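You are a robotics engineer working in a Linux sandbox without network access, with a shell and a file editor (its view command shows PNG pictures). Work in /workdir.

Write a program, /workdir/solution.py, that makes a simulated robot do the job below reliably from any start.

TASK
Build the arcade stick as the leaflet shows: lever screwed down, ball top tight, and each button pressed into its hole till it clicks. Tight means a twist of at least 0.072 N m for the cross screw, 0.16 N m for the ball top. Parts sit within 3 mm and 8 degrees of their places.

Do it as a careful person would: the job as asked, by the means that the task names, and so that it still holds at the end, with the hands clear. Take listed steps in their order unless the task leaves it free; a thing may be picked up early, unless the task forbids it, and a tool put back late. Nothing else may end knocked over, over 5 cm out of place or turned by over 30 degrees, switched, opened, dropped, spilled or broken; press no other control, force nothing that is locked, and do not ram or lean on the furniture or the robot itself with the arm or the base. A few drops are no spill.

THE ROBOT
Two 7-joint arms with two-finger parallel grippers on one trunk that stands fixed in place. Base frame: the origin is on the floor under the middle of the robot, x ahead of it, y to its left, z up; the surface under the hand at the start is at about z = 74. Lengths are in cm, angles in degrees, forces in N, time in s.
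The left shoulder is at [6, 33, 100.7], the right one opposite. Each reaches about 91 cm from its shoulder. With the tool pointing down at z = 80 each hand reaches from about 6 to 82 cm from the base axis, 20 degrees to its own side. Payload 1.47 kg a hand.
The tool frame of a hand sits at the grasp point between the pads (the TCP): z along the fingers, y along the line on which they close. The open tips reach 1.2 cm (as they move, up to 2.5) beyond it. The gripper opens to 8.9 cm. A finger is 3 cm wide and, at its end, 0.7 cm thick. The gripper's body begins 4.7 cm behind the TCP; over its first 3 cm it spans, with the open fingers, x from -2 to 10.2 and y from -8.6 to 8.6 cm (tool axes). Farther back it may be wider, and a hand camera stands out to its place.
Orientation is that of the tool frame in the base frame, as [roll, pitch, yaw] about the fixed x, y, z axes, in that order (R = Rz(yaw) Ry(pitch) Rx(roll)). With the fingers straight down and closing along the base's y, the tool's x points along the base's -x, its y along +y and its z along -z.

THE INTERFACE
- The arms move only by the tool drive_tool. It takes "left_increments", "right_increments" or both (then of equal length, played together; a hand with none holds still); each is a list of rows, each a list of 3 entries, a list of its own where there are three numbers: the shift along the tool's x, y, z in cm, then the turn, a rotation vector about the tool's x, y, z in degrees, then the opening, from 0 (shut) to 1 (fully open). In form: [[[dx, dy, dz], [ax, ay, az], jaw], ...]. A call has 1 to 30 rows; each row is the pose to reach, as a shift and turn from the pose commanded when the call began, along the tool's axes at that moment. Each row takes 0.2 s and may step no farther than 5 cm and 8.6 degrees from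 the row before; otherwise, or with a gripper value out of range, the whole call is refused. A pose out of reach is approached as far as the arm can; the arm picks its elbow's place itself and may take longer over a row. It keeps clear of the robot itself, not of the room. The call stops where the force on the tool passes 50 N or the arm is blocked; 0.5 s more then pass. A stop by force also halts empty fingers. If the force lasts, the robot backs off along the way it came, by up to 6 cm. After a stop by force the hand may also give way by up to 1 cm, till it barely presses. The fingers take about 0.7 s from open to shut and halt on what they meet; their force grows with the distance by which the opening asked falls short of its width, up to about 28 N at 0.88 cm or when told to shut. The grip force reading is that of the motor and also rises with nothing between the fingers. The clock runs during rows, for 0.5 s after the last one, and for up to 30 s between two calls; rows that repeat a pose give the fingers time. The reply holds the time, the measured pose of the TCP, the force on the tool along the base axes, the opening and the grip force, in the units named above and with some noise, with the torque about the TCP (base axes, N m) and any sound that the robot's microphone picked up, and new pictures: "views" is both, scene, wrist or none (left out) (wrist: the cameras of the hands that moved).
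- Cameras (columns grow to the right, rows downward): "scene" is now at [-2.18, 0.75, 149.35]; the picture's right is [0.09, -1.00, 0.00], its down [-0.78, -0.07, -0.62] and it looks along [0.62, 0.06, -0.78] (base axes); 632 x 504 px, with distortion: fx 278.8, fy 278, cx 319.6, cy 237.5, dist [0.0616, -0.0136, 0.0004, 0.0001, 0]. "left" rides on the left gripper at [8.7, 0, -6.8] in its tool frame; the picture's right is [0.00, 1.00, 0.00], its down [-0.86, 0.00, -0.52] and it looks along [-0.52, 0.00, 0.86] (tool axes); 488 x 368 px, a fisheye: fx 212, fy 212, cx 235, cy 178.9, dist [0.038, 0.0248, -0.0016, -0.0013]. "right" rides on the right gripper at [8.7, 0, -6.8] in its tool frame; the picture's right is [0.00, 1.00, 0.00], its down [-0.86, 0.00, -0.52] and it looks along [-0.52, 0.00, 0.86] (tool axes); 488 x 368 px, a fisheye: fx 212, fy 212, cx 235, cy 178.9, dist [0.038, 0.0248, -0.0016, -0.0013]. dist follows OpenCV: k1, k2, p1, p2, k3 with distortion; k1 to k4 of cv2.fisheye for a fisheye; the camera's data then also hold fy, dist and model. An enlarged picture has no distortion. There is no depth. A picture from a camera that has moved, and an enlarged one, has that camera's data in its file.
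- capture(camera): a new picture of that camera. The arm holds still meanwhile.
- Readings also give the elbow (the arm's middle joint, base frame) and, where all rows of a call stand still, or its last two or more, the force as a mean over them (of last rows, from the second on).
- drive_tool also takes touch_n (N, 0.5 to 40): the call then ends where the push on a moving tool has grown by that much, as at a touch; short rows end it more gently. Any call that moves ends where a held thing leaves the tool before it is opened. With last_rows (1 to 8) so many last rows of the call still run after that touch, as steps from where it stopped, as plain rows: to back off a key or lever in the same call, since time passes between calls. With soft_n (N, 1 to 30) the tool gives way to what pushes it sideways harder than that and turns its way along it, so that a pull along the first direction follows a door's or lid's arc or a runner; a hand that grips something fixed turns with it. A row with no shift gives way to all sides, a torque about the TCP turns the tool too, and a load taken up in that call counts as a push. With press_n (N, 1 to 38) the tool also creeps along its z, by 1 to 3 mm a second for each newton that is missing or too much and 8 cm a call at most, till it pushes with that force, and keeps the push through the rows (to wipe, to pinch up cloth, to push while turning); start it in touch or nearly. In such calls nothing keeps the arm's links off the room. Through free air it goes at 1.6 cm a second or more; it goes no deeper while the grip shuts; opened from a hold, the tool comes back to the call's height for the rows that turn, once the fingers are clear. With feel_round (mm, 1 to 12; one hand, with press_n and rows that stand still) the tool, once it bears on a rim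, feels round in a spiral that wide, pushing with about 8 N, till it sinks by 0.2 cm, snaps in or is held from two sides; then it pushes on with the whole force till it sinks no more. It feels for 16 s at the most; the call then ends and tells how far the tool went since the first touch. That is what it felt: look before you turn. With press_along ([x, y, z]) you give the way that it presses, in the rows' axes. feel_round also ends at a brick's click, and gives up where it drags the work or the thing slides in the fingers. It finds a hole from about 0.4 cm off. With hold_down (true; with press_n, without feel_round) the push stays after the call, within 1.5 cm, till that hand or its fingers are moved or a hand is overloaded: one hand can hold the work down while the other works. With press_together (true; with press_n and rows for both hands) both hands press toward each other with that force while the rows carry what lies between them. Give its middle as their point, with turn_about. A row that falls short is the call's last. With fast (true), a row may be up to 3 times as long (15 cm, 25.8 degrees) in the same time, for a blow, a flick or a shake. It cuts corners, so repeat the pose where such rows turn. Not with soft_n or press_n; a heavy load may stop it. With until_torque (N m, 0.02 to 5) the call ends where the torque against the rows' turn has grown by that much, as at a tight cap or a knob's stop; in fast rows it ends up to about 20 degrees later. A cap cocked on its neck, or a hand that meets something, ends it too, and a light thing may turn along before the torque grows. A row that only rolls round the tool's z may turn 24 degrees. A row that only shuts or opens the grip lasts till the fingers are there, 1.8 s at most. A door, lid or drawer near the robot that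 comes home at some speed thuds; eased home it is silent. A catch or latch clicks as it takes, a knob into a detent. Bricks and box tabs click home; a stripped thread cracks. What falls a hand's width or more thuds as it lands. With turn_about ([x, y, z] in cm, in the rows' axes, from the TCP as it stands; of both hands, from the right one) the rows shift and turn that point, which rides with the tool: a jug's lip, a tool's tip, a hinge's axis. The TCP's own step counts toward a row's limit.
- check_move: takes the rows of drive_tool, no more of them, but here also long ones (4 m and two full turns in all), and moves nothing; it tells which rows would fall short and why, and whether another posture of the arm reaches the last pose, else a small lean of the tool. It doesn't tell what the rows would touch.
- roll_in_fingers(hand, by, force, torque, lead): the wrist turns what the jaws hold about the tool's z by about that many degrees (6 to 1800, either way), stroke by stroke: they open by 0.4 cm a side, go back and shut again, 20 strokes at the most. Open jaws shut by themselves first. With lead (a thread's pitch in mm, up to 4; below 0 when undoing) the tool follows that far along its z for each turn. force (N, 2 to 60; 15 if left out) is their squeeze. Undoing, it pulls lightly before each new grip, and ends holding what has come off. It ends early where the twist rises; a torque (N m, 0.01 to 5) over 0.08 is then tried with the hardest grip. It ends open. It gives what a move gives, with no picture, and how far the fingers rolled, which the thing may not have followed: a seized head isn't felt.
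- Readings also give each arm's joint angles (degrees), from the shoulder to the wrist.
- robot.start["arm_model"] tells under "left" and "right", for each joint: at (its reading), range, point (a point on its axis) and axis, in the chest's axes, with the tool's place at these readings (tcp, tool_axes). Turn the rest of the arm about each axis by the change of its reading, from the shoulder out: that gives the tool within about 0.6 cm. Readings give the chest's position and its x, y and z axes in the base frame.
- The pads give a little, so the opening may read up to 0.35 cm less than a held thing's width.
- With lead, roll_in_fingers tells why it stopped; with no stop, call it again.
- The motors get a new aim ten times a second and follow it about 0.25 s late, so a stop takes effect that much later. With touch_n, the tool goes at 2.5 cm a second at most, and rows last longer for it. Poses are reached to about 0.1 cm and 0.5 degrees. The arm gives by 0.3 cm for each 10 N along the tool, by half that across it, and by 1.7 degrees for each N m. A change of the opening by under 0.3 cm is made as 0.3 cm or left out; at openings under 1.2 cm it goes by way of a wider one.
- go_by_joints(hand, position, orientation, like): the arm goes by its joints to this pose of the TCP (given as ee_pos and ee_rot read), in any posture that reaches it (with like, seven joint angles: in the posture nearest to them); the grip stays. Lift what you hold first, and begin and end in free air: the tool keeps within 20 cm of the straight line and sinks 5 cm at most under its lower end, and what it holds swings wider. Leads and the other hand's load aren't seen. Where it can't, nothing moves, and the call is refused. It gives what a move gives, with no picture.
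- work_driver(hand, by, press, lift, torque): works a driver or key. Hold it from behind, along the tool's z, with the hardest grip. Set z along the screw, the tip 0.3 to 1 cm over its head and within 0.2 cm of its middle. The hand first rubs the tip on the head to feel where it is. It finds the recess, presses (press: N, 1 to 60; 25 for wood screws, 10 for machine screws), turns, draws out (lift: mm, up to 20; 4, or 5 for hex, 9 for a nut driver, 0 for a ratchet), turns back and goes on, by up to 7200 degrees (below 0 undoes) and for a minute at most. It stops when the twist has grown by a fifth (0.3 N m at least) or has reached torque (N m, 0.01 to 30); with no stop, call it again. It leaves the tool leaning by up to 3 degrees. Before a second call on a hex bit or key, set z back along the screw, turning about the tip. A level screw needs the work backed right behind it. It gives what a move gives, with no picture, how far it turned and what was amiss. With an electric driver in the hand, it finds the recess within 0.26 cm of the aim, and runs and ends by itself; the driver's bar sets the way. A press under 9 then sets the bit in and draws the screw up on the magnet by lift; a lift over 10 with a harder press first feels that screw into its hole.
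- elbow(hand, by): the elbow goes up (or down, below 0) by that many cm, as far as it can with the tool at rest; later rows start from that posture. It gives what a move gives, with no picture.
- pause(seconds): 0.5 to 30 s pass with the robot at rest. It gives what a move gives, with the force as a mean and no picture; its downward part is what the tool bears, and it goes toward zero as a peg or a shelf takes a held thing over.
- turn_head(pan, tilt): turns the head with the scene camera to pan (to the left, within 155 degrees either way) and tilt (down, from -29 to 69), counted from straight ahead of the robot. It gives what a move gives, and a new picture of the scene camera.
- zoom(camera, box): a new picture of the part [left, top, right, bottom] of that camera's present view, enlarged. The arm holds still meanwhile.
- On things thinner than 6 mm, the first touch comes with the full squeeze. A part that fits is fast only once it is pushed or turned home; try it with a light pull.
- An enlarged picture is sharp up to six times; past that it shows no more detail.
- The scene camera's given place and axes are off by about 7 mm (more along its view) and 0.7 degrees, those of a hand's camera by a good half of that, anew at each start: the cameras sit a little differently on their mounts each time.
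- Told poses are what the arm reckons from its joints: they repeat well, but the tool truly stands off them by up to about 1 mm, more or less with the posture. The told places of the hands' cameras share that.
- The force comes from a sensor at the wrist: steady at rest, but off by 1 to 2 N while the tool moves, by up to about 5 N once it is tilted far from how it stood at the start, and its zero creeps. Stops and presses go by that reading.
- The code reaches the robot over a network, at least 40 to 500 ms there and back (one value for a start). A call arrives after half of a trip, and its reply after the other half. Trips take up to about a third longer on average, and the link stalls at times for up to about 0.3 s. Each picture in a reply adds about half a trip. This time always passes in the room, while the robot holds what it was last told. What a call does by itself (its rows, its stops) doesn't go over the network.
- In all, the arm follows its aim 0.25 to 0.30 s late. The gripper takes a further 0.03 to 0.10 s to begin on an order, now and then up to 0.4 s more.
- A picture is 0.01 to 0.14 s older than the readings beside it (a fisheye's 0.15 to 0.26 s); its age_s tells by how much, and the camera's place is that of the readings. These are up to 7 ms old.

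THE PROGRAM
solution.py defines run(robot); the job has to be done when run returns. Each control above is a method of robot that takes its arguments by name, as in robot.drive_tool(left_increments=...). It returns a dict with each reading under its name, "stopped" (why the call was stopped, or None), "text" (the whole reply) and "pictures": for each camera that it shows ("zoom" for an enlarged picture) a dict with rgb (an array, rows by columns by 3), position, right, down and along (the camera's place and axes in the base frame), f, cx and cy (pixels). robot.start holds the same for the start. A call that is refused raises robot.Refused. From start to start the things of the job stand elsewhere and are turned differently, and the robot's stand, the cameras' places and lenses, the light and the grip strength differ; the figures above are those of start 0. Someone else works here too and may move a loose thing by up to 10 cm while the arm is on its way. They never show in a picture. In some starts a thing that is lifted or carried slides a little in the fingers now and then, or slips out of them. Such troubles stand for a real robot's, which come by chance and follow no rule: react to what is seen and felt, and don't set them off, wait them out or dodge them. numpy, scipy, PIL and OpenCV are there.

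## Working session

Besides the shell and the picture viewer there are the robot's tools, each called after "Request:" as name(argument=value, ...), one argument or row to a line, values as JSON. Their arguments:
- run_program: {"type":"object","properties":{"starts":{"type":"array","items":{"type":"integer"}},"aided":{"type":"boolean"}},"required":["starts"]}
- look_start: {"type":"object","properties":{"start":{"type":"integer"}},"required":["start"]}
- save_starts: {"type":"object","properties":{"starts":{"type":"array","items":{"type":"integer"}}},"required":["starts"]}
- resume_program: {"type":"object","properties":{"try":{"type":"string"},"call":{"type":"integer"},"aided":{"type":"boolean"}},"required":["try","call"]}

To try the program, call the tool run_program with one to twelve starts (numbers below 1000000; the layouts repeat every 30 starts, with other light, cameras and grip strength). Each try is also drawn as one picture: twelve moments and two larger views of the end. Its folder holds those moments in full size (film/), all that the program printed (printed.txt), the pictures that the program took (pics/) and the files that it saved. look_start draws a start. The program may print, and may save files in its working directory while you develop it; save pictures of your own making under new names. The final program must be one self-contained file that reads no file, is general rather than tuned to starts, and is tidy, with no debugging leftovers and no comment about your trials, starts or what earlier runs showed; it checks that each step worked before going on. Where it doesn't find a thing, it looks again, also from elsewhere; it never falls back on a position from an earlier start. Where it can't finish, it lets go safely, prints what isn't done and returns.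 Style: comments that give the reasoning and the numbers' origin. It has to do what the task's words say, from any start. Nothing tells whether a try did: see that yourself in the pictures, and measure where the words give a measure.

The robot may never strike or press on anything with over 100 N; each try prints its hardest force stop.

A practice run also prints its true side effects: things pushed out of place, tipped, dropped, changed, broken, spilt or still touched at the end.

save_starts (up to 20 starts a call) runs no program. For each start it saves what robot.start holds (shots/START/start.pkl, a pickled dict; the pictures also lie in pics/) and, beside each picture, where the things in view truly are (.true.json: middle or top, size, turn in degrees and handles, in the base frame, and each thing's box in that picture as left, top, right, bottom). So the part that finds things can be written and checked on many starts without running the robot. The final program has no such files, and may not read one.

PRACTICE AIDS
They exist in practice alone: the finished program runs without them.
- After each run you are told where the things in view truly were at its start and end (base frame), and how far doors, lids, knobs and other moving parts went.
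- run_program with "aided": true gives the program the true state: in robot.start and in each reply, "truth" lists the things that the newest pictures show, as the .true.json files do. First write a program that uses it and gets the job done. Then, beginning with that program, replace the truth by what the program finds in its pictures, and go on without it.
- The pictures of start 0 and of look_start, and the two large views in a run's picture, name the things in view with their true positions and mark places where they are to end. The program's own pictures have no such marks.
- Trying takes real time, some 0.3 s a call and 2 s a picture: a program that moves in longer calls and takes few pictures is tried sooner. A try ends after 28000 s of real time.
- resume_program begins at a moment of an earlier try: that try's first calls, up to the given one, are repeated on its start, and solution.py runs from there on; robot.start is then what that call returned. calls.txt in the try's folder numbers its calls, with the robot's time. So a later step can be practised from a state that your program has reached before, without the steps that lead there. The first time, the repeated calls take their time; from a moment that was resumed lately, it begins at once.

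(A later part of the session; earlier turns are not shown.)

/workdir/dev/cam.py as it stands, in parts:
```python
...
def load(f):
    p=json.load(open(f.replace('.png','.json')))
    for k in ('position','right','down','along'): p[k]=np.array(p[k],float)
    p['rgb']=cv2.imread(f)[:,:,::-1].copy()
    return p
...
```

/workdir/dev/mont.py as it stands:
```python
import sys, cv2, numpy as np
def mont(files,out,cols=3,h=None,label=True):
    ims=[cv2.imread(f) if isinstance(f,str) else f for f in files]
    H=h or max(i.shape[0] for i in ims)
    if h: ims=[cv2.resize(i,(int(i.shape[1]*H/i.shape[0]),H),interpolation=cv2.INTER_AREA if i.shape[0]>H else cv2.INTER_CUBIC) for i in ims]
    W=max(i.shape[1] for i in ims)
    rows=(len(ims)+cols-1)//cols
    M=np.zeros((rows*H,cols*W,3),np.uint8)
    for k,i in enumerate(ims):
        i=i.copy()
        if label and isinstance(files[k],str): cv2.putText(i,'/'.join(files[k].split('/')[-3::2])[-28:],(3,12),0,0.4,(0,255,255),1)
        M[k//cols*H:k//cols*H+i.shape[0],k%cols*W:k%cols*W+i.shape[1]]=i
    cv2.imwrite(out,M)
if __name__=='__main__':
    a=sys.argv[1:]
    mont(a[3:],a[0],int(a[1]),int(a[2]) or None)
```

```bash
cd /workdir; cat dev/p2_view.py; cat dev/t_truth.py; cat dev/lib.py
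```

```text
# ---------------------------------------------------------------- pictures

class View:
    """An enlarged picture (these have no distortion), with its camera's true place.

    `error` is how the camera sits on its mount: a turn and a shift along the camera's told axes.
    """

    def __init__(self, picture, error):
        self.rgb = picture['rgb'].astype(np.float32)
        self.told_eye = np.array(picture['position'], float)
        told = np.array([picture['right'], picture['down'], picture['along']], float).T
        self.told_axes = Rotation.from_matrix(told).as_matrix()
        self.f, self.centre = picture['f'], np.array([picture['cx'], picture['cy']])
        self.correct(error)

    def correct(self, error):
        self.axes = self.told_axes @ turn(error[:3])
        self.eye = self.told_eye + self.told_axes @ error[3:]

    def project(self, points):
        local = (points - self.eye) @ self.axes
        return self.centre + self.f * local[..., :2] / np.maximum(local[..., 2:], 1e-3)

    def rays(self, pixels):
        flat = (np.asarray(pixels, float) - self.centre) / self.f
        return unit(np.concatenate([flat, np.ones_like(flat[..., :1])], -1) @ self.axes.T)

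    def on_plane(self, pixels, z):
        rays = self.rays(pixels)
        return self.eye + rays * (z - self.eye[2]) / np.minimum(rays[..., 2:], -1e-3)

    def scale(self, point):
        """Pixels per cm at a point."""
        return self.f / ((point - self.eye) @ self.axes[:, 2])

    def shows(self, pixels, border=2):
        size = np.array(self.rgb.shape[1::-1])
        return ((pixels >= border) & (pixels <= size - 1 - border)).all(-1)

    def colours(self, pixels, image=None):
        """The picture's values at these pixels (an array of any shape), interpolated."""
        image = self.rgb if image is None else image
        grid = pixels.astype(np.float32).reshape(-1, *pixels.shape[-2:])
        values = cv2.remap(image, grid[..., 0], grid[..., 1], cv2.INTER_LINEAR, borderMode=cv2.BORDER_REPLICATE)
        return values.reshape(*pixels.shape[:-1], *image.shape[2:])


class Camera:
    """Takes enlarged pictures of places in the room."""

    def __init__(self, robot, name, hand=None):
        self.robot, self.name, self.hand = robot, name, hand
        self.error = np.zeros(6)
        self.lens = robot.start['pictures'][name]
        self.place = self.lens['position'], np.array([self.lens[k] for k in ('right', 'down', 'along')]).T
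        if hand:
            self.mount = hand.to_tool(self.place[0]), hand.axes.T @ self.place[1]

    def pixels(self, points):
        """Where points lie in the whole, distorted picture."""
        eye, axes = (self.hand.to_base(self.mount[0]), self.hand.axes @ self.mount[1]) if self.hand else self.place
        x, y, z = ((points - eye - axes @ self.error[3:]) @ axes @ turn(self.error[:3])).T
        k, off_axis = self.lens['dist'], np.hypot(x, y) + 1e-9
        if self.lens['model'] == 'fisheye':
            angle = np.arctan2(off_axis, z)
            radius = angle * (1 + sum(k[i] * angle ** (2 * i + 2) for i in range(4)))
        else:
            radius = off_axis / z
            radius = radius * (1 + k[0] * radius ** 2 + k[1] * radius ** 4)
        return np.c_[self.lens['cx'] + self.lens['f'] * radius * x / off_axis,
                     self.lens['cy'] + self.lens['fy'] * radius * y / off_axis]

    def look(self, point, radius):
        """A picture that takes in `radius` round a point."""
        if self.hand:
            # Hand pictures are up to 0.26 s old, so the arm has to have been still for that long.
            self.hand.read(self.robot.pause(seconds=0.5))
        middle, *rim = self.pixels(np.vstack([point, point + radius * np.eye(3)]))
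        size = np.array(self.lens['rgb'].shape[1::-1])
        half = np.clip(np.linalg.norm(rim - middle, axis=1).max(), 28, 130)      # 28 px: six times enlarged
        middle = np.clip(middle, half, size - half)
        reply = self.robot.zoom(camera=self.name, box=np.r_[middle - half, middle + half].tolist())
        view = View(reply['pictures']['zoom'], self.error)
        view.tool = self.hand and (self.hand.position, self.hand.axes, self.hand.width)
        return view


# ---------------------------------------------------------------- fitting outlines to pictures

def circle(centre, radius, axes=np.eye(3), count=36):
    """Points of a circle about the z of `axes`, each with its tangent: an array (count, 2, 3)."""
    angles = (np.arange(count) + 0.5) * 2 * np.pi / count
    out = np.c_[np.cos(angles), np.sin(angles)] @ axes[:, :2].T
    return np.stack([centre + radius * out, np.cross(axes[:, 2], out)], 1)


def segment(start, end, count):
    """Points of a straight edge with their tangents, keeping off the corners."""
    share = np.linspace(0.1, 0.9, count)[:, None]
    return np.stack([start + share * (end - start), np.tile(unit(end - start), (count, 1))], 1)


def rectangle(centre, length, width, axes, count):
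    corners = centre + (np.array([(1, -1), (1, 1), (-1, 1), (-1, -1), (1, -1)]) * [length / 2, width / 2]) @ axes[:, :2].T
    return np.vstack([segment(a, b, count) for a, b in zip(corners[:-1], corners[1:])])


def edge_normals(view, outline):
    """Pixels of an outline, and the normals that point out of it (seen from above, if it is level)."""
    pixels = view.project(outline[:, 0])
    along = unit(view.project(outline[:, 0] + 0.01 * outline[:, 1]) - pixels)
    return pixels, np.c_[-along[:, 1], along[:, 0]]


def find_edges(view, outline, reach, rising=0):
    """For each point of an outline, the picture's best edge within `reach` pixels across it.

    `rising` is 1 where the picture must get lighter along the normal, -1 darker, 0 if either may be.
    Returns the edges' pixels, the normals, and the edges' strengths (grey levels per pixel).
    """
    pixels, normals = edge_normals(view, outline)
    reach = int(math.ceil(reach))
    across = np.arange(-reach - 4, reach + 5)
    spots = pixels[:, None] + across[:, None] * normals[:, None]
    along = normals[:, None, ::-1] * [1.5, -1.5]
    profile = np.mean([view.colours(spots + k * along) for k in (-1, 0, 1)], 0)
    slope = ndimage.gaussian_filter1d(profile, 1.2, axis=1, order=1, mode='nearest')
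    rising = np.broadcast_to(rising, len(outline))[:, None]
    strength = np.where(rising == 0, np.sqrt((slope ** 2).mean(2)), rising * slope.mean(2))
    peak = (strength >= np.roll(strength, 1, 1)) & (strength > np.roll(strength, -1, 1)) & (np.abs(across) <= reach)
    # The root keeps a strong edge nearby from outbidding a fair one in the right place.
    merit = np.where(peak, np.sqrt(np.maximum(strength, 0)) * np.exp(-(across / (reach + 1.0)) ** 2), 0)
    best, rows = np.clip(merit.argmax(1), 1, len(across) - 2), np.arange(len(outline))
    before, at, after = (strength[rows, best + k] for k in (-1, 0, 1))
    offset = across[best] + np.clip((after - before) / (4 * at - 2 * before - 2 * after + 1e-6), -1, 1)
    found = pixels + offset[:, None] * normals
    return found, normals, np.where((merit.max(1) > 0) & view.shows(found, 4), at, 0)


EDGE_FLOOR = 1.2    # grey levels per pixel; the grain of the pictures stays under this


def fit(views, shape, guess, spread, reaches):
    """Moves a shape's parameters till its outline lies on the edges in the views.

    shape(parameters, view) gives the outline; with details=True also which of its points can be seen
    and how the picture changes across them. `spread` is how far each parameter may lie from the
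    guess, `reaches` how far (in cm) edges are sought in each round. Returns the parameters and the
    share of the visible outline that lies within a pixel and a half of an edge.
    """
    guess, spread = np.array(guess, float), np.array(spread, float)
    now = guess.copy()
    for reach in (*reaches, None):
        targets, visible = [], 0
        for view in views:
            outline, seen, rising = shape(now, view, details=True)
            seen = seen & view.shows(view.project(outline[:, 0]), 5)
            pixels = 2 if reach is None else max(2.5, reach * view.scale(outline[:, 0].mean(0)))
            found, normals, strength = find_edges(view, outline, pixels, rising)
            keep = seen & (strength > EDGE_FLOOR)
            visible += seen.sum()
            targets.append((view, keep, found[keep], normals[keep], np.minimum(1, strength[keep] / 4),
                            np.full(keep.sum(), max(0.7, pixels / 4))))

        def misses(parameters):
            return np.concatenate([((view.project(shape(parameters, view)[keep, 0]) - found) * normals).sum(1)
                                   for view, keep, found, normals, _, _ in targets])

        if reach is None:
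            return now, float((np.abs(misses(now)) < 1.5).sum() / max(visible, 1))
        trust, usual = (np.concatenate([target[k] for target in targets]) for k in (4, 5))
        miss = misses(now)
        slopes = np.array([(misses(now + step) - miss) / 1e-3 for step in np.diag(spread * 1e-3)]).T
        change = np.zeros(len(now))
        for _ in range(6):
            # Neighbouring points share their errors, so four of them count as one.
            weight = trust / usual ** 2 / (1 + ((miss + slopes @ change) / usual) ** 2) / 4
            change = -np.linalg.solve((slopes.T * weight) @ slopes + np.eye(len(now)),
                                      (slopes.T * weight) @ miss + (now - guess) / spread)
        now = now + change * spread


def meets_box(starts, rays, low, high):
    """Which rays, from their starts on, pass through an axis-aligned box."""
    ends = (np.array([low, high], float)[:, None] - starts) / np.where(np.abs(rays) < 1e-9, 1e-9, rays)
    return np.maximum(ends.min(0).max(1), 0) < ends.max(0).min(1)


def meets_cylinder(starts, rays, bottom, top, radius):
    """Which rays, from their starts on, pass through a cylinder about z."""
    ends = (np.array([[bottom], [top]]) - starts[:, 2]) / np.where(np.abs(rays[:, 2]) < 1e-9, 1e-9, rays[:, 2])
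    speed = (rays[:, :2] ** 2).sum(1) + 1e-12
    nearest = -(starts[:, :2] * rays[:, :2]).sum(1) / speed
    inside = nearest ** 2 - ((starts[:, :2] ** 2).sum(1) - radius ** 2) / speed
    half = np.sqrt(np.maximum(inside, 0))
    return (inside > 0) & (np.maximum(np.maximum(ends.min(0), nearest - half), 0) < np.minimum(ends.max(0), nearest + half))


def behind_hand(view, points):
    """Which points the camera's own fingers and gripper hide."""
    if not view.tool:
        return np.zeros(len(points), bool)
    position, axes, width = view.tool
    starts, rays = (points - position) @ axes, (view.eye - points) @ axes
    pad, tip = width / 2, tip_reach(width)
    hidden = meets_box(starts, rays, (-2.3, -5.3, -20), (2.3, 5.3, -4.5))
    for side in ([1, 1, 1], [1, -1, 1]):
        for low, high in (((-1.6, pad - 0.03, tip - 4.6), (1.6, pad + 0.8, tip + 0.1)),           # pad
                          ((-0.9, pad, tip - 5.5), (0.9, pad + 1.35, tip - 0.75)),                # rib
                          ((-1.8, pad - 0.25, tip - 10), (1.8, pad + 4.5, tip - 4.4))):           # knuckles
            hidden |= meets_box(starts * side, rays * side, low, high)
    return hidden


class Solid:
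    """A part made of cylinders about its z (bottom, top, radius) and boxes (low, high corner).

    `rims` (height, radius) and the cylinders' sides make its outline, along with any `lines`.
    """

    def __init__(self, cylinders, rims, boxes=(), lines=np.zeros((0, 2, 3))):
        self.cylinders, self.boxes = cylinders, boxes
        self.lines = np.vstack([lines] + [circle(z * UP, r, count=int(np.clip(30 * r, 20, 40))) for z, r in rims])

    def outline(self, origin, axes, view, details=False):
        eye = (view.eye - origin) @ axes
        lines = [self.lines]
        for bottom, top, radius in self.cylinders:
            aside = math.degrees(math.acos(min(1, radius / (math.hypot(eye[0], eye[1]) + 1e-9))))
            for side in (-aside, aside):
                foot = radius * heading(bearing(eye) + side)
                lines.append(segment(foot + bottom * UP, foot + top * UP, int(np.clip(5 * (top - bottom) / radius, 2, 12))))
        local = np.vstack(lines)
        outline = local @ axes.T
        outline[:, 0] += origin
        if not details:
            return outline
        starts, slack = local[:, 0], 0.015      # so that no face hides its own edges
        hidden = behind_hand(view, outline[:, 0])
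        for bottom, top, radius in self.cylinders:
            hidden |= meets_cylinder(starts, eye - starts, bottom + slack, top - slack, radius - slack)
        for low, high in self.boxes:
            hidden |= meets_box(starts, eye - starts, np.add(low, slack), np.subtract(high, slack))
        return outline, ~hidden, 0


EDGE_WAYS = 12


def edge_maps(view, blur):
    """For each of twelve directions, how clearly the picture has an edge across it (0 to 1)."""
    # Logarithms make an edge count as much in the shade as in the light.
    smooth = cv2.GaussianBlur(np.log(view.rgb + 25), (0, 0), blur)
    dx, dy = (cv2.Sobel(smooth, cv2.CV_32F, *order, ksize=3) * (blur + 1) / 8 for order in ((1, 0), (0, 1)))
    xx, xy, yy = (dx * dx).mean(2), (dx * dy).mean(2), (dy * dy).mean(2)
    slopes = [np.sqrt(np.maximum(c * c * xx + 2 * c * s * xy + s * s * yy, 0))
              for c, s, _ in (heading(180 * k / EDGE_WAYS).tolist() for k in range(EDGE_WAYS))]
    # The slope along the edge counts against it, so that mere clutter scores low.
    return np.array([np.maximum(slope - 1.5 * along, 0) / (slope + 0.03)
                     for slope, along in zip(slopes, np.roll(slopes, EDGE_WAYS // 2, 0))])


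def search(view, solid, poses, span, grain, directions=np.eye(3)[:2]):
    """Tries a solid in each pose (origin, axes), shifted by up to `span` along two directions.

    Returns (score, origin, axes) for each pose, best first. `grain` is the shifts' step in cm.
    """
    scale = view.scale(poses[0][0])
    maps = np.pad(edge_maps(view, max(1.0, 0.8 * grain * scale)), ((0, 0), (1, 1), (1, 1)))
    steps = np.arange(-round(span / grain), round(span / grain) + 1) * grain
    shifts = np.stack(np.meshgrid(steps, steps), -1).reshape(-1, 2)
    found = []
    for origin, axes in poses:
        outline, seen, _ = solid.outline(origin, axes, view, details=True)
        if seen.sum() < 12:
            continue
        pixels, normals = edge_normals(view, outline[seen])
        way = np.round(np.arctan2(normals[:, 1], normals[:, 0]) * EDGE_WAYS / np.pi).astype(int) % EDGE_WAYS
        moves = np.array([(view.project(outline[seen, 0] + 0.1 * d) - pixels) / 0.1 for d in directions])
        spots = (pixels + np.tensordot(shifts, moves, 1) + 1.5).astype(np.int32)
        scores = maps[way, spots[..., 1].clip(0, maps.shape[1] - 1), spots[..., 0].clip(0, maps.shape[2] - 1)].mean(1)
        found.append((float(scores.max()), origin + shifts[scores.argmax()] @ directions, axes))
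    return sorted(found, key=lambda item: -item[0])

# ---- dev helpers (truth)
import pickle
np.set_printoptions(precision=2,suppress=True,linewidth=170)
TRUTH={}
def note(reply):
    t=reply.get('truth') or []
    t=t['things'] if isinstance(t,dict) else t
    sc=[x for x in t if x['name']=='cross screw']
    for x in t:
        if x['name']!='cross screw': TRUTH[x['name']]=x
    if sc: TRUTH['screws']=sc
    return reply
def tpos(n): return np.array(TRUTH[n]['centre'],float)
def truth_room(room):
    for n,x in TRUTH.items():
        if n=='screws' or 'size' not in x: continue
        room[n]=[Block(x['centre'],x['foot_top_z'][1],x['size'][0],x['size'][1],x['yaw'])]
    if 'joystick lever' in TRUTH:
        x=TRUTH['joystick lever']; room['joystick lever']=[Block(x['centre'],x['foot_top_z'][1]-4.2,4.4,8.8,x['yaw']),Block(x['centre'],x['foot_top_z'][1],radius=0.6)]
def proj(pic,P):
    d=np.array(P,float)-pic['position']; x,y,z=d@pic['right'],d@pic['down'],d@pic['along']
    if pic.get('model')=='fisheye':
        r=math.hypot(x,y); th=math.atan2(r,z); k=pic['dist']
        td=th*(1+k[0]*th**2+k[1]*th**4+k[2]*th**6+k[3]*th**8)
        return np.array([pic['cx']+pic['f']*td*x/r,pic['cy']+pic['fy']*td*y/r])
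    return np.array([pic['cx']+pic['f']*x/z,pic['cy']+pic['f']*y/z])
def tz(robot,cam,P,half):
    pic=robot.capture(camera=cam)['pictures'][cam]
    u=proj(pic,P); H,W=pic['rgb'].shape[:2]
    return note(robot.zoom(camera=cam,box=[float(max(0,u[0]-half)),float(max(0,u[1]-half)),float(min(W,u[0]+half)),float(min(H,u[1]+half))]))
def show(h,tag):
    extra=[l for l in h.reply['text'].split('\n') if not any(l.startswith(k) for k in('clock','left_','right_','chest','head pan','left joints','right joints'))]
    print(tag,h.position,'w',h.width,'F',h.force,'T',h.torque,' | '.join(extra)[:330])
def tr(n):
    for x in (TRUTH[n] if n=='screws' else [TRUTH[n]]): print('  truth',n,x['centre'],'yaw',x.get('yaw'),'tilt',x.get('tilt'))
import pickle, sys, glob, os
_src=''.join(open('/workdir/dev/'+f).read() for f in sorted(os.listdir('/workdir/dev')) if f[0]=='p' and f[1].isdigit() and f.endswith('.py'))
exec(compile(_src,'parts','exec'))
from mont import mont
np.set_printoptions(precision=3,suppress=True,linewidth=170)
def draw(view,outline,seen=None,im=None,col=(0,255,0)):
    im=np.ascontiguousarray(view.rgb.astype(np.uint8)[:,:,::-1]) if im is None else im
    u=view.project(outline[:,0] if outline.ndim==3 else outline)
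    for k,p in enumerate(u):
        if np.abs(p).max()<5000 and (seen is None or seen[k]): cv2.circle(im,tuple(np.round(p*16).astype(int)),12,col,-1,cv2.LINE_AA,4)
    return im
```

```bash
cd /workdir; cat dev/t1.py dev/t2.py dev/geo2.py dev/geo3.py dev/lay.py dev/mont.py; ls runs; ls shots/0 shots/0/pics
```

```text
def run(robot):
    room=Room(); L=Hand(robot,'left',room); R=Hand(robot,'right',room); note(robot.start); truth_room(room)
    R.rest(); L.rest()
    note(robot.capture(camera='scene')); tz(robot,'scene',[58,22,76],45); truth_room(room); tr('screws')
    c=TRUTH['arcade stick case']; CA=turn(c['yaw']*UP); C=at_height(c['centre'],79.2)
    lv=TRUTH['joystick lever']; P=tpos('joystick lever')
    hole=C+CA@[-8,0,0]; dy=wrap(c['yaw']-lv['yaw'],180)
    f=lv['yaw']+90; f=wrap(f+20,180)-20
    L.set_opening(3.0)
    print(L.travel(at_height(P,87),tool_axes(f)))
    tz(robot,'left',P,70)
    L.move(at_height(P,78.6+2.5),tool_axes(f)); L.set_opening(0); show(L,'grip')
    L.shift(10*UP); tz(robot,'left',L.to_base([0,0,4]),70); tr('joystick lever')
    off=L.position-tpos('joystick lever'); print(off)
    print(L.travel(at_height(hole,81.1+5.2+1.5),tool_axes(f+dy),skip=['joystick lever']))
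    L.move(at_height(hole,81.1+5.2+.6),tool_axes(f+dy))
    tz(robot,'left',L.to_base([0,0,5]),70); tr('joystick lever'); print(hole,c['yaw'])
    L.shift(-4*UP,step=0.3,touch_n=4); show(L,'down')
    L.hold(3,press_n=10,feel_round=4); show(L,'feel')
    L.set_opening(3); L.shift(5*UP); tz(robot,'left',hole,70); tr('joystick lever'); tr('arcade stick case')
    L.travel(at_height(hole,92)-5*heading(f+dy+90),tool_axes(f+dy+90,-25)); tz(robot,'left',hole,60)
DATA=[]
def run(robot):
    room=Room(); L=Hand(robot,'left',room); R=Hand(robot,'right',room); note(robot.start); truth_room(room)
    z=robot.zoom
    def zoom(**k):
        r=note(z(**k)); zoom.last=r; return r
    robot.zoom=zoom
    cams={h.name:Camera(robot,h.name,h) for h in (L,R)}; S=Camera(robot,'scene')
    def snap(tag,h,P,rad):
        v=(cams[h.name] if h else S).look(np.array(P,float),rad)
        DATA.append((tag,h and h.name,zoom.last['pictures']['zoom'],v.tool,zoom.last.get('truth'),h and h.joints))
    R.rest(); L.rest()
    for P in ((58,22,76),(58,-22,76)): snap('scene',None,P,25)
    truth_room(room)
    c=TRUTH['arcade stick case']; C=at_height(c['centre'],79.2)
    def go(h,p,f,lean=0):
        ok=h.travel(np.array(p,float),tool_axes(bearing(np.array(p)-h.arm.shoulder)+f,lean))
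        if not ok: print('no way',p,f,lean)
        return ok
    for h in (R,L):
        for f in (-140,-70,0,70,140):
            if go(h,at_height(C,95),f): snap('cal',h,C,15)
        for d,f,lean in (((0,0,88),140,0),((4,4,88),0,0),((-4,-4,90),0,30),((0,0,90),-90,-25)):
            if go(h,at_height(C,0)+d,f,lean): snap('cal',h,C,13)
        h.rest()
    def around(tag,P,rad,zs,fs=(-90,30)):
        for f in fs:
            for back,dz in zs:
                fa=bearing(P-L.arm.shoulder)+f
                if L.travel(P-back*heading(fa)+dz*UP,tool_axes(fa)): snap(tag,L,P,rad)
                else: print('no way',tag,f,back)
    around('lever',tpos('joystick lever'),5.5,((8,8),(0,8)))
    around('driver',tpos('electric cross screwdriver')+4*UP,8,((8,9),(0,9)))
    around('washer',tpos('dust washer'),7,((6,6),(0,5)),(0,))
    around('ball',tpos('ball top'),2.5,((6,6),(0,5)),(0,))
    for s in TRUTH['screws']: around('screw',np.array(s['centre']),1.5,((7,6),(0,5)),(0,))
    for n in ('grey','orange','green','red'):
        P=tpos(n+' push button')
        if level_gap(P,L.arm.shoulder)<68: around(n,P,2.6,((7,6),(0,5)),(0,))
    pickle.dump((DATA,TRUTH),open('data.pkl','wb'))
from lib import *
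D,T=pickle.load(open('../runs/011_start0/data.pkl','rb')); x=pickle.load(open('cal0.pkl','rb'))
def views(tag):
    o=[]
    for d in D:
        if d[0]==tag: v=View(d[2],x[:6]); v.tool=d[3]; o.append(v)
    return o
ims=[]
def go(tag,make,pose,g0,sp,reaches,axesf=lambda p:turn(p[3]*UP),psp=(.3,.3,.05,3)):
    V=views(tag); n=len(pose)
    def sh(p,v,details=False):
        s=make(p[n:] if len(p)>n else g0)
        return s.outline(p[:3],axesf(p),v,details)
    p,q=fit(V,sh,pose,psp,reaches[:2])
    p,q=fit(V,sh,np.r_[p,g0],np.r_[psp,sp],reaches); print(tag,p[:n],'|',p[n:],round(q,2))
    for v in V[-2:]:
        o,s,_=sh(p,v,True); ims.append(draw(v,o,s))
_circle=circle
def lever(g):
    L,W,zt,hy,hr,cr,cz,sr,sz,tr,tz=g
    return Solid([(zt,cz,cr),(cz,sz,sr),(sz,tz,tr)],[(cz,cr),(sz,sr),(tz,tr-.05)],[((-W/2,-L/2,zt-.2),(W/2,L/2,zt))],
      np.vstack([rectangle(zt*UP,W,L,np.eye(3),14)]+[circle(np.array([0,s*hy,zt]),hr,count=12) for s in(1,-1)]))
import lib
lib.np.clip=np.clip
def fixcount(f):
    return f
# constant point counts while dimensions vary
def Sinit(self,cylinders,rims,boxes=(),lines=np.zeros((0,2,3))):
    self.cylinders,self.boxes=cylinders,boxes; self.lines=np.vstack([lines]+[circle(z*UP,r,count=30) for z,r in rims])
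Solid.__init__=Sinit
_seg=lib.segment
lib.segment=lambda a,b,c:_seg(a,b,10)
l=T['joystick lever']
go('lever',lever,[*l['centre'][:2],74,l['yaw']],[8.8,4.4,3.2,3.4,.28,.85,3.5,.45,6.4,.3,7.4],[.1,.1,.3,.1,.05,.1,.3,.03,.3,.03,.1],(.3,.2,.15,.1,.06,.04),psp=(.3,.3,.001,3))
def button(g):
    br,fr,f0,f1,cr,ct=g
    return Solid([(0,f0,br),(f0,f1,fr),(f1,ct,cr)],[(0,br),(f0,fr),(f1,cr),(ct,cr),(f1,fr)])
go('orange',button,[*T['orange push button']['centre'][:2],74,0],[1.47,1.65,2.4,2.7,1.25,3.1],[.1,.1,.2,.2,.1,.1],(.25,.15,.1,.06,.04),psp=(.3,.3,.001,.01))
go('grey',button,[*T['grey push button']['centre'][:2],74,0],[1.17,1.35,2.4,2.7,0.97,3.1],[.1,.1,.2,.2,.1,.1],(.25,.15,.1,.06,.04),psp=(.3,.3,.001,.01))
s=T['screws'][0]
def screw(g):
    sl,sr,hh,hr=g
    return Solid([(-sl,0,sr),(0,hh,hr)],[(-sl,sr),(0,hr),(hh,hr)])
go('screw',screw,[49.5+.4*.7,22.0+.4*.7,74.43,45,80],[1.35,.25,.3,.46],[.2,.05,.1,.05],(.2,.15,.1,.05,.03),axesf=lambda p:turn(p[3]*UP)@turn([0,p[4],0]),psp=(.5,.5,.1,10,3))
w=T['dust washer']
def washer(g):
    r,z,pr,pz,rz=g
    return Solid([(z-.2,z,r),(z,pz,pr)],[(z,r),(pz,pr)],lines=rectangle(np.array([1.4,0,rz]),16,5,np.eye(3),10))
go('washer',washer,[*w['centre'][:2],74,w['yaw']],[1.9,3.0,.42,3.3,2.0],[.1,.2,.1,.2,.5],(.4,.3,.2,.1,.06),psp=(.3,.3,.001,3))
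mont(ims,'/tmp/a.png',4,440)
exec(open('geo2.py').read().split("l=T['joystick lever']")[0])
import time
def screw(g):
    sl,sr,hh,hr,dh,dr,tr=g
    return Solid([(-sl+.1,0,sr),(0,hh,hr)],[(-sl,tr),(0,hr),(hh,hr),(dh,dr)])
g0=[1.4,.24,.28,.47,.38,.28,.15]
t=time.time(); r=search(views('screw')[0],screw(g0),[(np.array([49.5,22,74.45]),turn(a*UP)@turn([0,80,0])) for a in range(0,360,8)],1.0,0.05); print(time.time()-t,[(round(a,2),b,round(bearing(c[:,2]))) for a,b,c in r[:4]])
go('screw',screw,[*r[0][1],bearing(r[0][2][:,2]),80],g0,[.1,.03,.05,.03,.05,.05,.05],(.08,.05,.04,.03,.02,.02),axesf=lambda p:turn(p[3]*UP)@turn([0,p[4],0]),psp=(.5,.5,.1,10,3))
d=T['electric cross screwdriver']
def driver(g):
    w,z,pw,pl,pz,wy=g
    cross=[]
    for a in range(4):
        A=turn(a*90*UP)
        for s in(1,-1): cross.append(segment(A@[pw,s*pw,pz],A@[pl,s*pw,pz],4))
    return Solid([],[],[],np.vstack([rectangle(z*UP,w,wy,np.eye(3),10)]+cross))
go('driver',driver,[*d['centre'][:2],74,d['yaw']],[4.2,22.2,.13,.6,22.6,4.2],[.2,.5,.05,.2,.3,.2],(.4,.3,.2,.1,.06),psp=(.3,.3,.001,3))
V=views('ball')
def ball(p,v,details=False):
    d=v.eye-p[:3]; n=np.linalg.norm(d); z=d/n; xx=unit(np.cross([0,1,0.2],z)); r=p[3]
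    o=circle(p[:3]+z*r*r/n,r*math.sqrt(1-(r/n)**2),np.array([xx,np.cross(z,xx),z]).T)
    return (o,np.ones(len(o),bool),0) if details else o
print(fit(V,ball,[64.5,48.1,75.7,1.75],[.3,.3,.3,.1],(.3,.2,.1,.05)))
# fingers in tool frame
for h,e in (('left',x[:6]),('right',x[6:12])):
  for d in [d for d in D if d[1]==h and d[0]=='cal'][5:6]:
    v=View(d[2],e); p,A,w=d[3]; o=[]
    for s in (1,-1):
        for xx in (1.5,-1.5): o.append(segment(p+A@[xx,s*w/2,1.25],p+A@[xx,s*w/2,-3],20))
        o.append(segment(p+A@[1.5,s*w/2,1.25],p+A@[-1.5,s*w/2,1.25],20)); o.append(segment(p+A@[1.5,s*w/2,1.25],p+A@[1.5,s*(w/2+.7),1.25],5))
    ims.append(cv2.resize(draw(v,np.vstack(o))[290:],None,fx=2,fy=2)[:,:])
mont(ims[:4],'/tmp/a.png',4,400); 
mont([cv2.imread('/tmp/a.png'),np.hstack(ims[4:])[:,:1900]],'/tmp/a.png',1)
import json, numpy as np
def layout(i):
    T={}
    for c in ['scene','left','right']:
        for x in json.load(open(f'/workdir/shots/{i}/pics/000_{c}.true.json'))['things']: T[x['name']]=x
    return T
import sys, cv2, numpy as np
def mont(files,out,cols=3,h=None,label=True):
    ims=[cv2.imread(f) if isinstance(f,str) else f for f in files]
    H=h or max(i.shape[0] for i in ims)
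    if h: ims=[cv2.resize(i,(int(i.shape[1]*H/i.shape[0]),H),interpolation=cv2.INTER_AREA if i.shape[0]>H else cv2.INTER_CUBIC) for i in ims]
    W=max(i.shape[1] for i in ims)
    rows=(len(ims)+cols-1)//cols
    M=np.zeros((rows*H,cols*W,3),np.uint8)
    for k,i in enumerate(ims):
        i=i.copy()
        if label and isinstance(files[k],str): cv2.putText(i,'/'.join(files[k].split('/')[-3::2])[-28:],(3,12),0,0.4,(0,255,255),1)
        M[k//cols*H:k//cols*H+i.shape[0],k%cols*W:k%cols*W+i.shape[1]]=i
    cv2.imwrite(out,M)
if __name__=='__main__':
    a=sys.argv[1:]
    mont(a[3:],a[0],int(a[1]),int(a[2]) or None)
003_start1
004_start1
005_start1
006_start0
006_start2
007_start12
008_start12
009_start12
010_start10
011_start0
shots/0:
pics
start.pkl

shots/0/pics:
000_left.json
000_left.png
000_left.true.json
000_right.json
000_right.png
000_right.true.json
000_scene.json
000_scene.png
000_scene.true.json
```

View /workdir/start0/pics/000_scene.png

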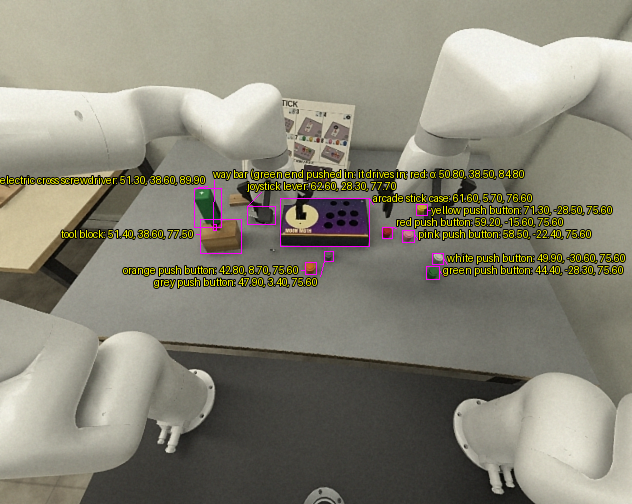

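```bash
cd /workdir/dev; cat > /tmp/v.py <<'E'
from lib import *
D,T=pickle.load(open('../runs/011_start0/data.pkl','rb'))
print([(d[0],d[1]) for d in D])
ims=[np.ascontiguousarray(d[2]['rgb'][:,:,::-1]) for d in D if d[0] in('screw','washer','ball')]+[np.ascontiguousarray(d[2]['rgb'][:,:,::-1]) for d in D if d[0] in('driver','lever')][:6]
mont(ims,'/tmp/a.png',4,400)
print(T['screws']); 
for k in T:
    if k!='screws': print(T[k])
E
PYTHONPATH=. python3 /tmp/v.py
```

```text
Traceback (most recent call last):
  File "/tmp/v.py", line 1, in <module>
    from lib import *
  File "/workdir/dev/lib.py", line 3, in <module>
    exec(compile(_src,'parts','exec'))
    ~~~~^^^^^^^^^^^^^^^^^^^^^^^^^^^^^^
  File "parts", line 7, in <module>
    im=np.ascontiguousarray(view.rgb.astype(np.uint8)[:,:,::-1]) if im is None else im
    ^^^^^^
ModuleNotFoundError: No module named 'cv2'
```

View /tmp/a.png

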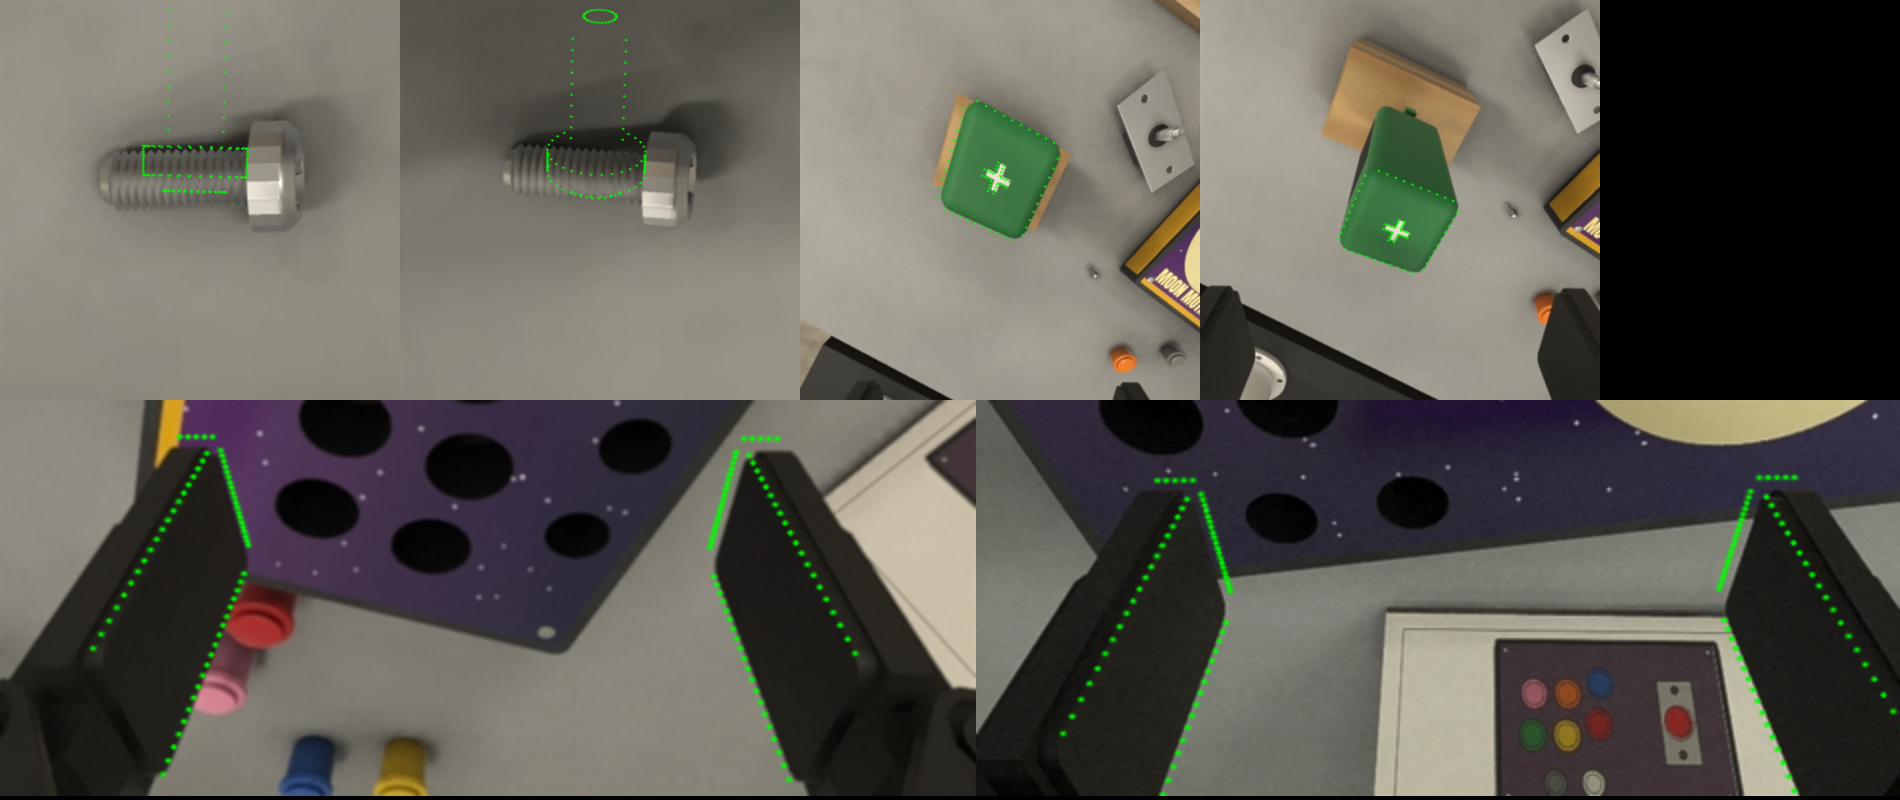

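```bash
cd /workdir/dev; cat > r.sh <<'E'
#!/bin/bash
# run a snippet from stdin with lib loaded
cd /workdir/dev; (echo "from lib import *"; cat) > _snip.py; python3 _snip.py
E
chmod +x r.sh; ./r.sh <<'E'
D,T=pickle.load(open('../runs/011_start0/data.pkl','rb'))
ims=[np.ascontiguousarray(d[2]['rgb'][:,:,::-1]) for d in D if d[0] in('washer','ball')]+[np.ascontiguousarray(d[2]['rgb'][:,:,::-1]) for d in D if d[0] in('lever',)][:4]
mont(ims,'/tmp/a.png',4,400)
print(T['screws']); 
for k in T:
    if k!='screws' and 'button' not in k: print(T[k])
E
```

```text
[{'name': 'cross screw', 'centre': [49.5, 22.0, 74.3], 'size': [0.9, 0.9, 1.8], 'yaw': 135.0, 'tilt': 80, 'foot_top_z': [73.6, 75.1]}]
{'name': 'arcade stick case', 'centre': [61.6, 5.7, 76.6], 'size': [29.0, 18.0, 5.2], 'yaw': -86.0, 'tilt': 0, 'foot_top_z': [74.0, 79.2]}
{'name': 'joystick lever', 'centre': [62.6, 28.3, 77.7], 'size': [4.4, 8.8, 7.4], 'yaw': 163.0, 'tilt': 0, 'foot_top_z': [74.0, 81.4]}
{'name': 'dust washer', 'centre': [72.0, 35.7, 76.9], 'size': [3.8, 3.8, 0.2], 'yaw': -77.0, 'tilt': 0, 'foot_top_z': [76.8, 77.0]}
{'name': 'ball top', 'centre': [64.5, 48.1, 75.7], 'size': [3.5, 3.4, 3.4], 'yaw': 39.0, 'tilt': 0, 'foot_top_z': [74.0, 77.4]}
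{'name': 'electric cross screwdriver', 'centre': [51.3, 38.6, 89.9], 'size': [4.2, 4.2, 13.4], 'yaw': -76.0, 'tilt': 0, 'foot_top_z': [83.2, 96.6]}
{'name': 'way bar (green end pushed in: it drives in; red: o', 'centre': [50.8, 38.5, 84.8], 'moves': 'slides', 'axis': [-0.97, -0.24, -0.01], 'now': 0.5, 'shut_open': [-0.5, 0.5]}
{'name': 'electric cross screwdriver shaft', 'centre': [51.4, 38.6, 79.5], 'moves': 'turns', 'axis': [-0.01, 0.0, 1.0], 'pivot': [51.4, 38.6, 74.6], 'now': -0.0, 'shut_open': [0.0, 360.0]}
{'name': 'tool block', 'centre': [51.4, 38.6, 77.5], 'size': [10.5, 7.0, 7.0], 'yaw': -76.0, 'tilt': 0, 'foot_top_z': [74.0, 81.0]}
{'name': 'arcade stick leaflet', 'centre': [92.4, 19.5, 87.3], 'size': [42.0, 19.3, 26.5], 'yaw': -97.0, 'tilt': 0, 'foot_top_z': [74.0, 100.5]}
{'name': 'screw holder', 'centre': [72.4, 34.4, 75.6], 'size': [16.0, 5.0, 3.3], 'yaw': -77.0, 'tilt': 0, 'foot_top_z': [74.0, 77.3]}
```

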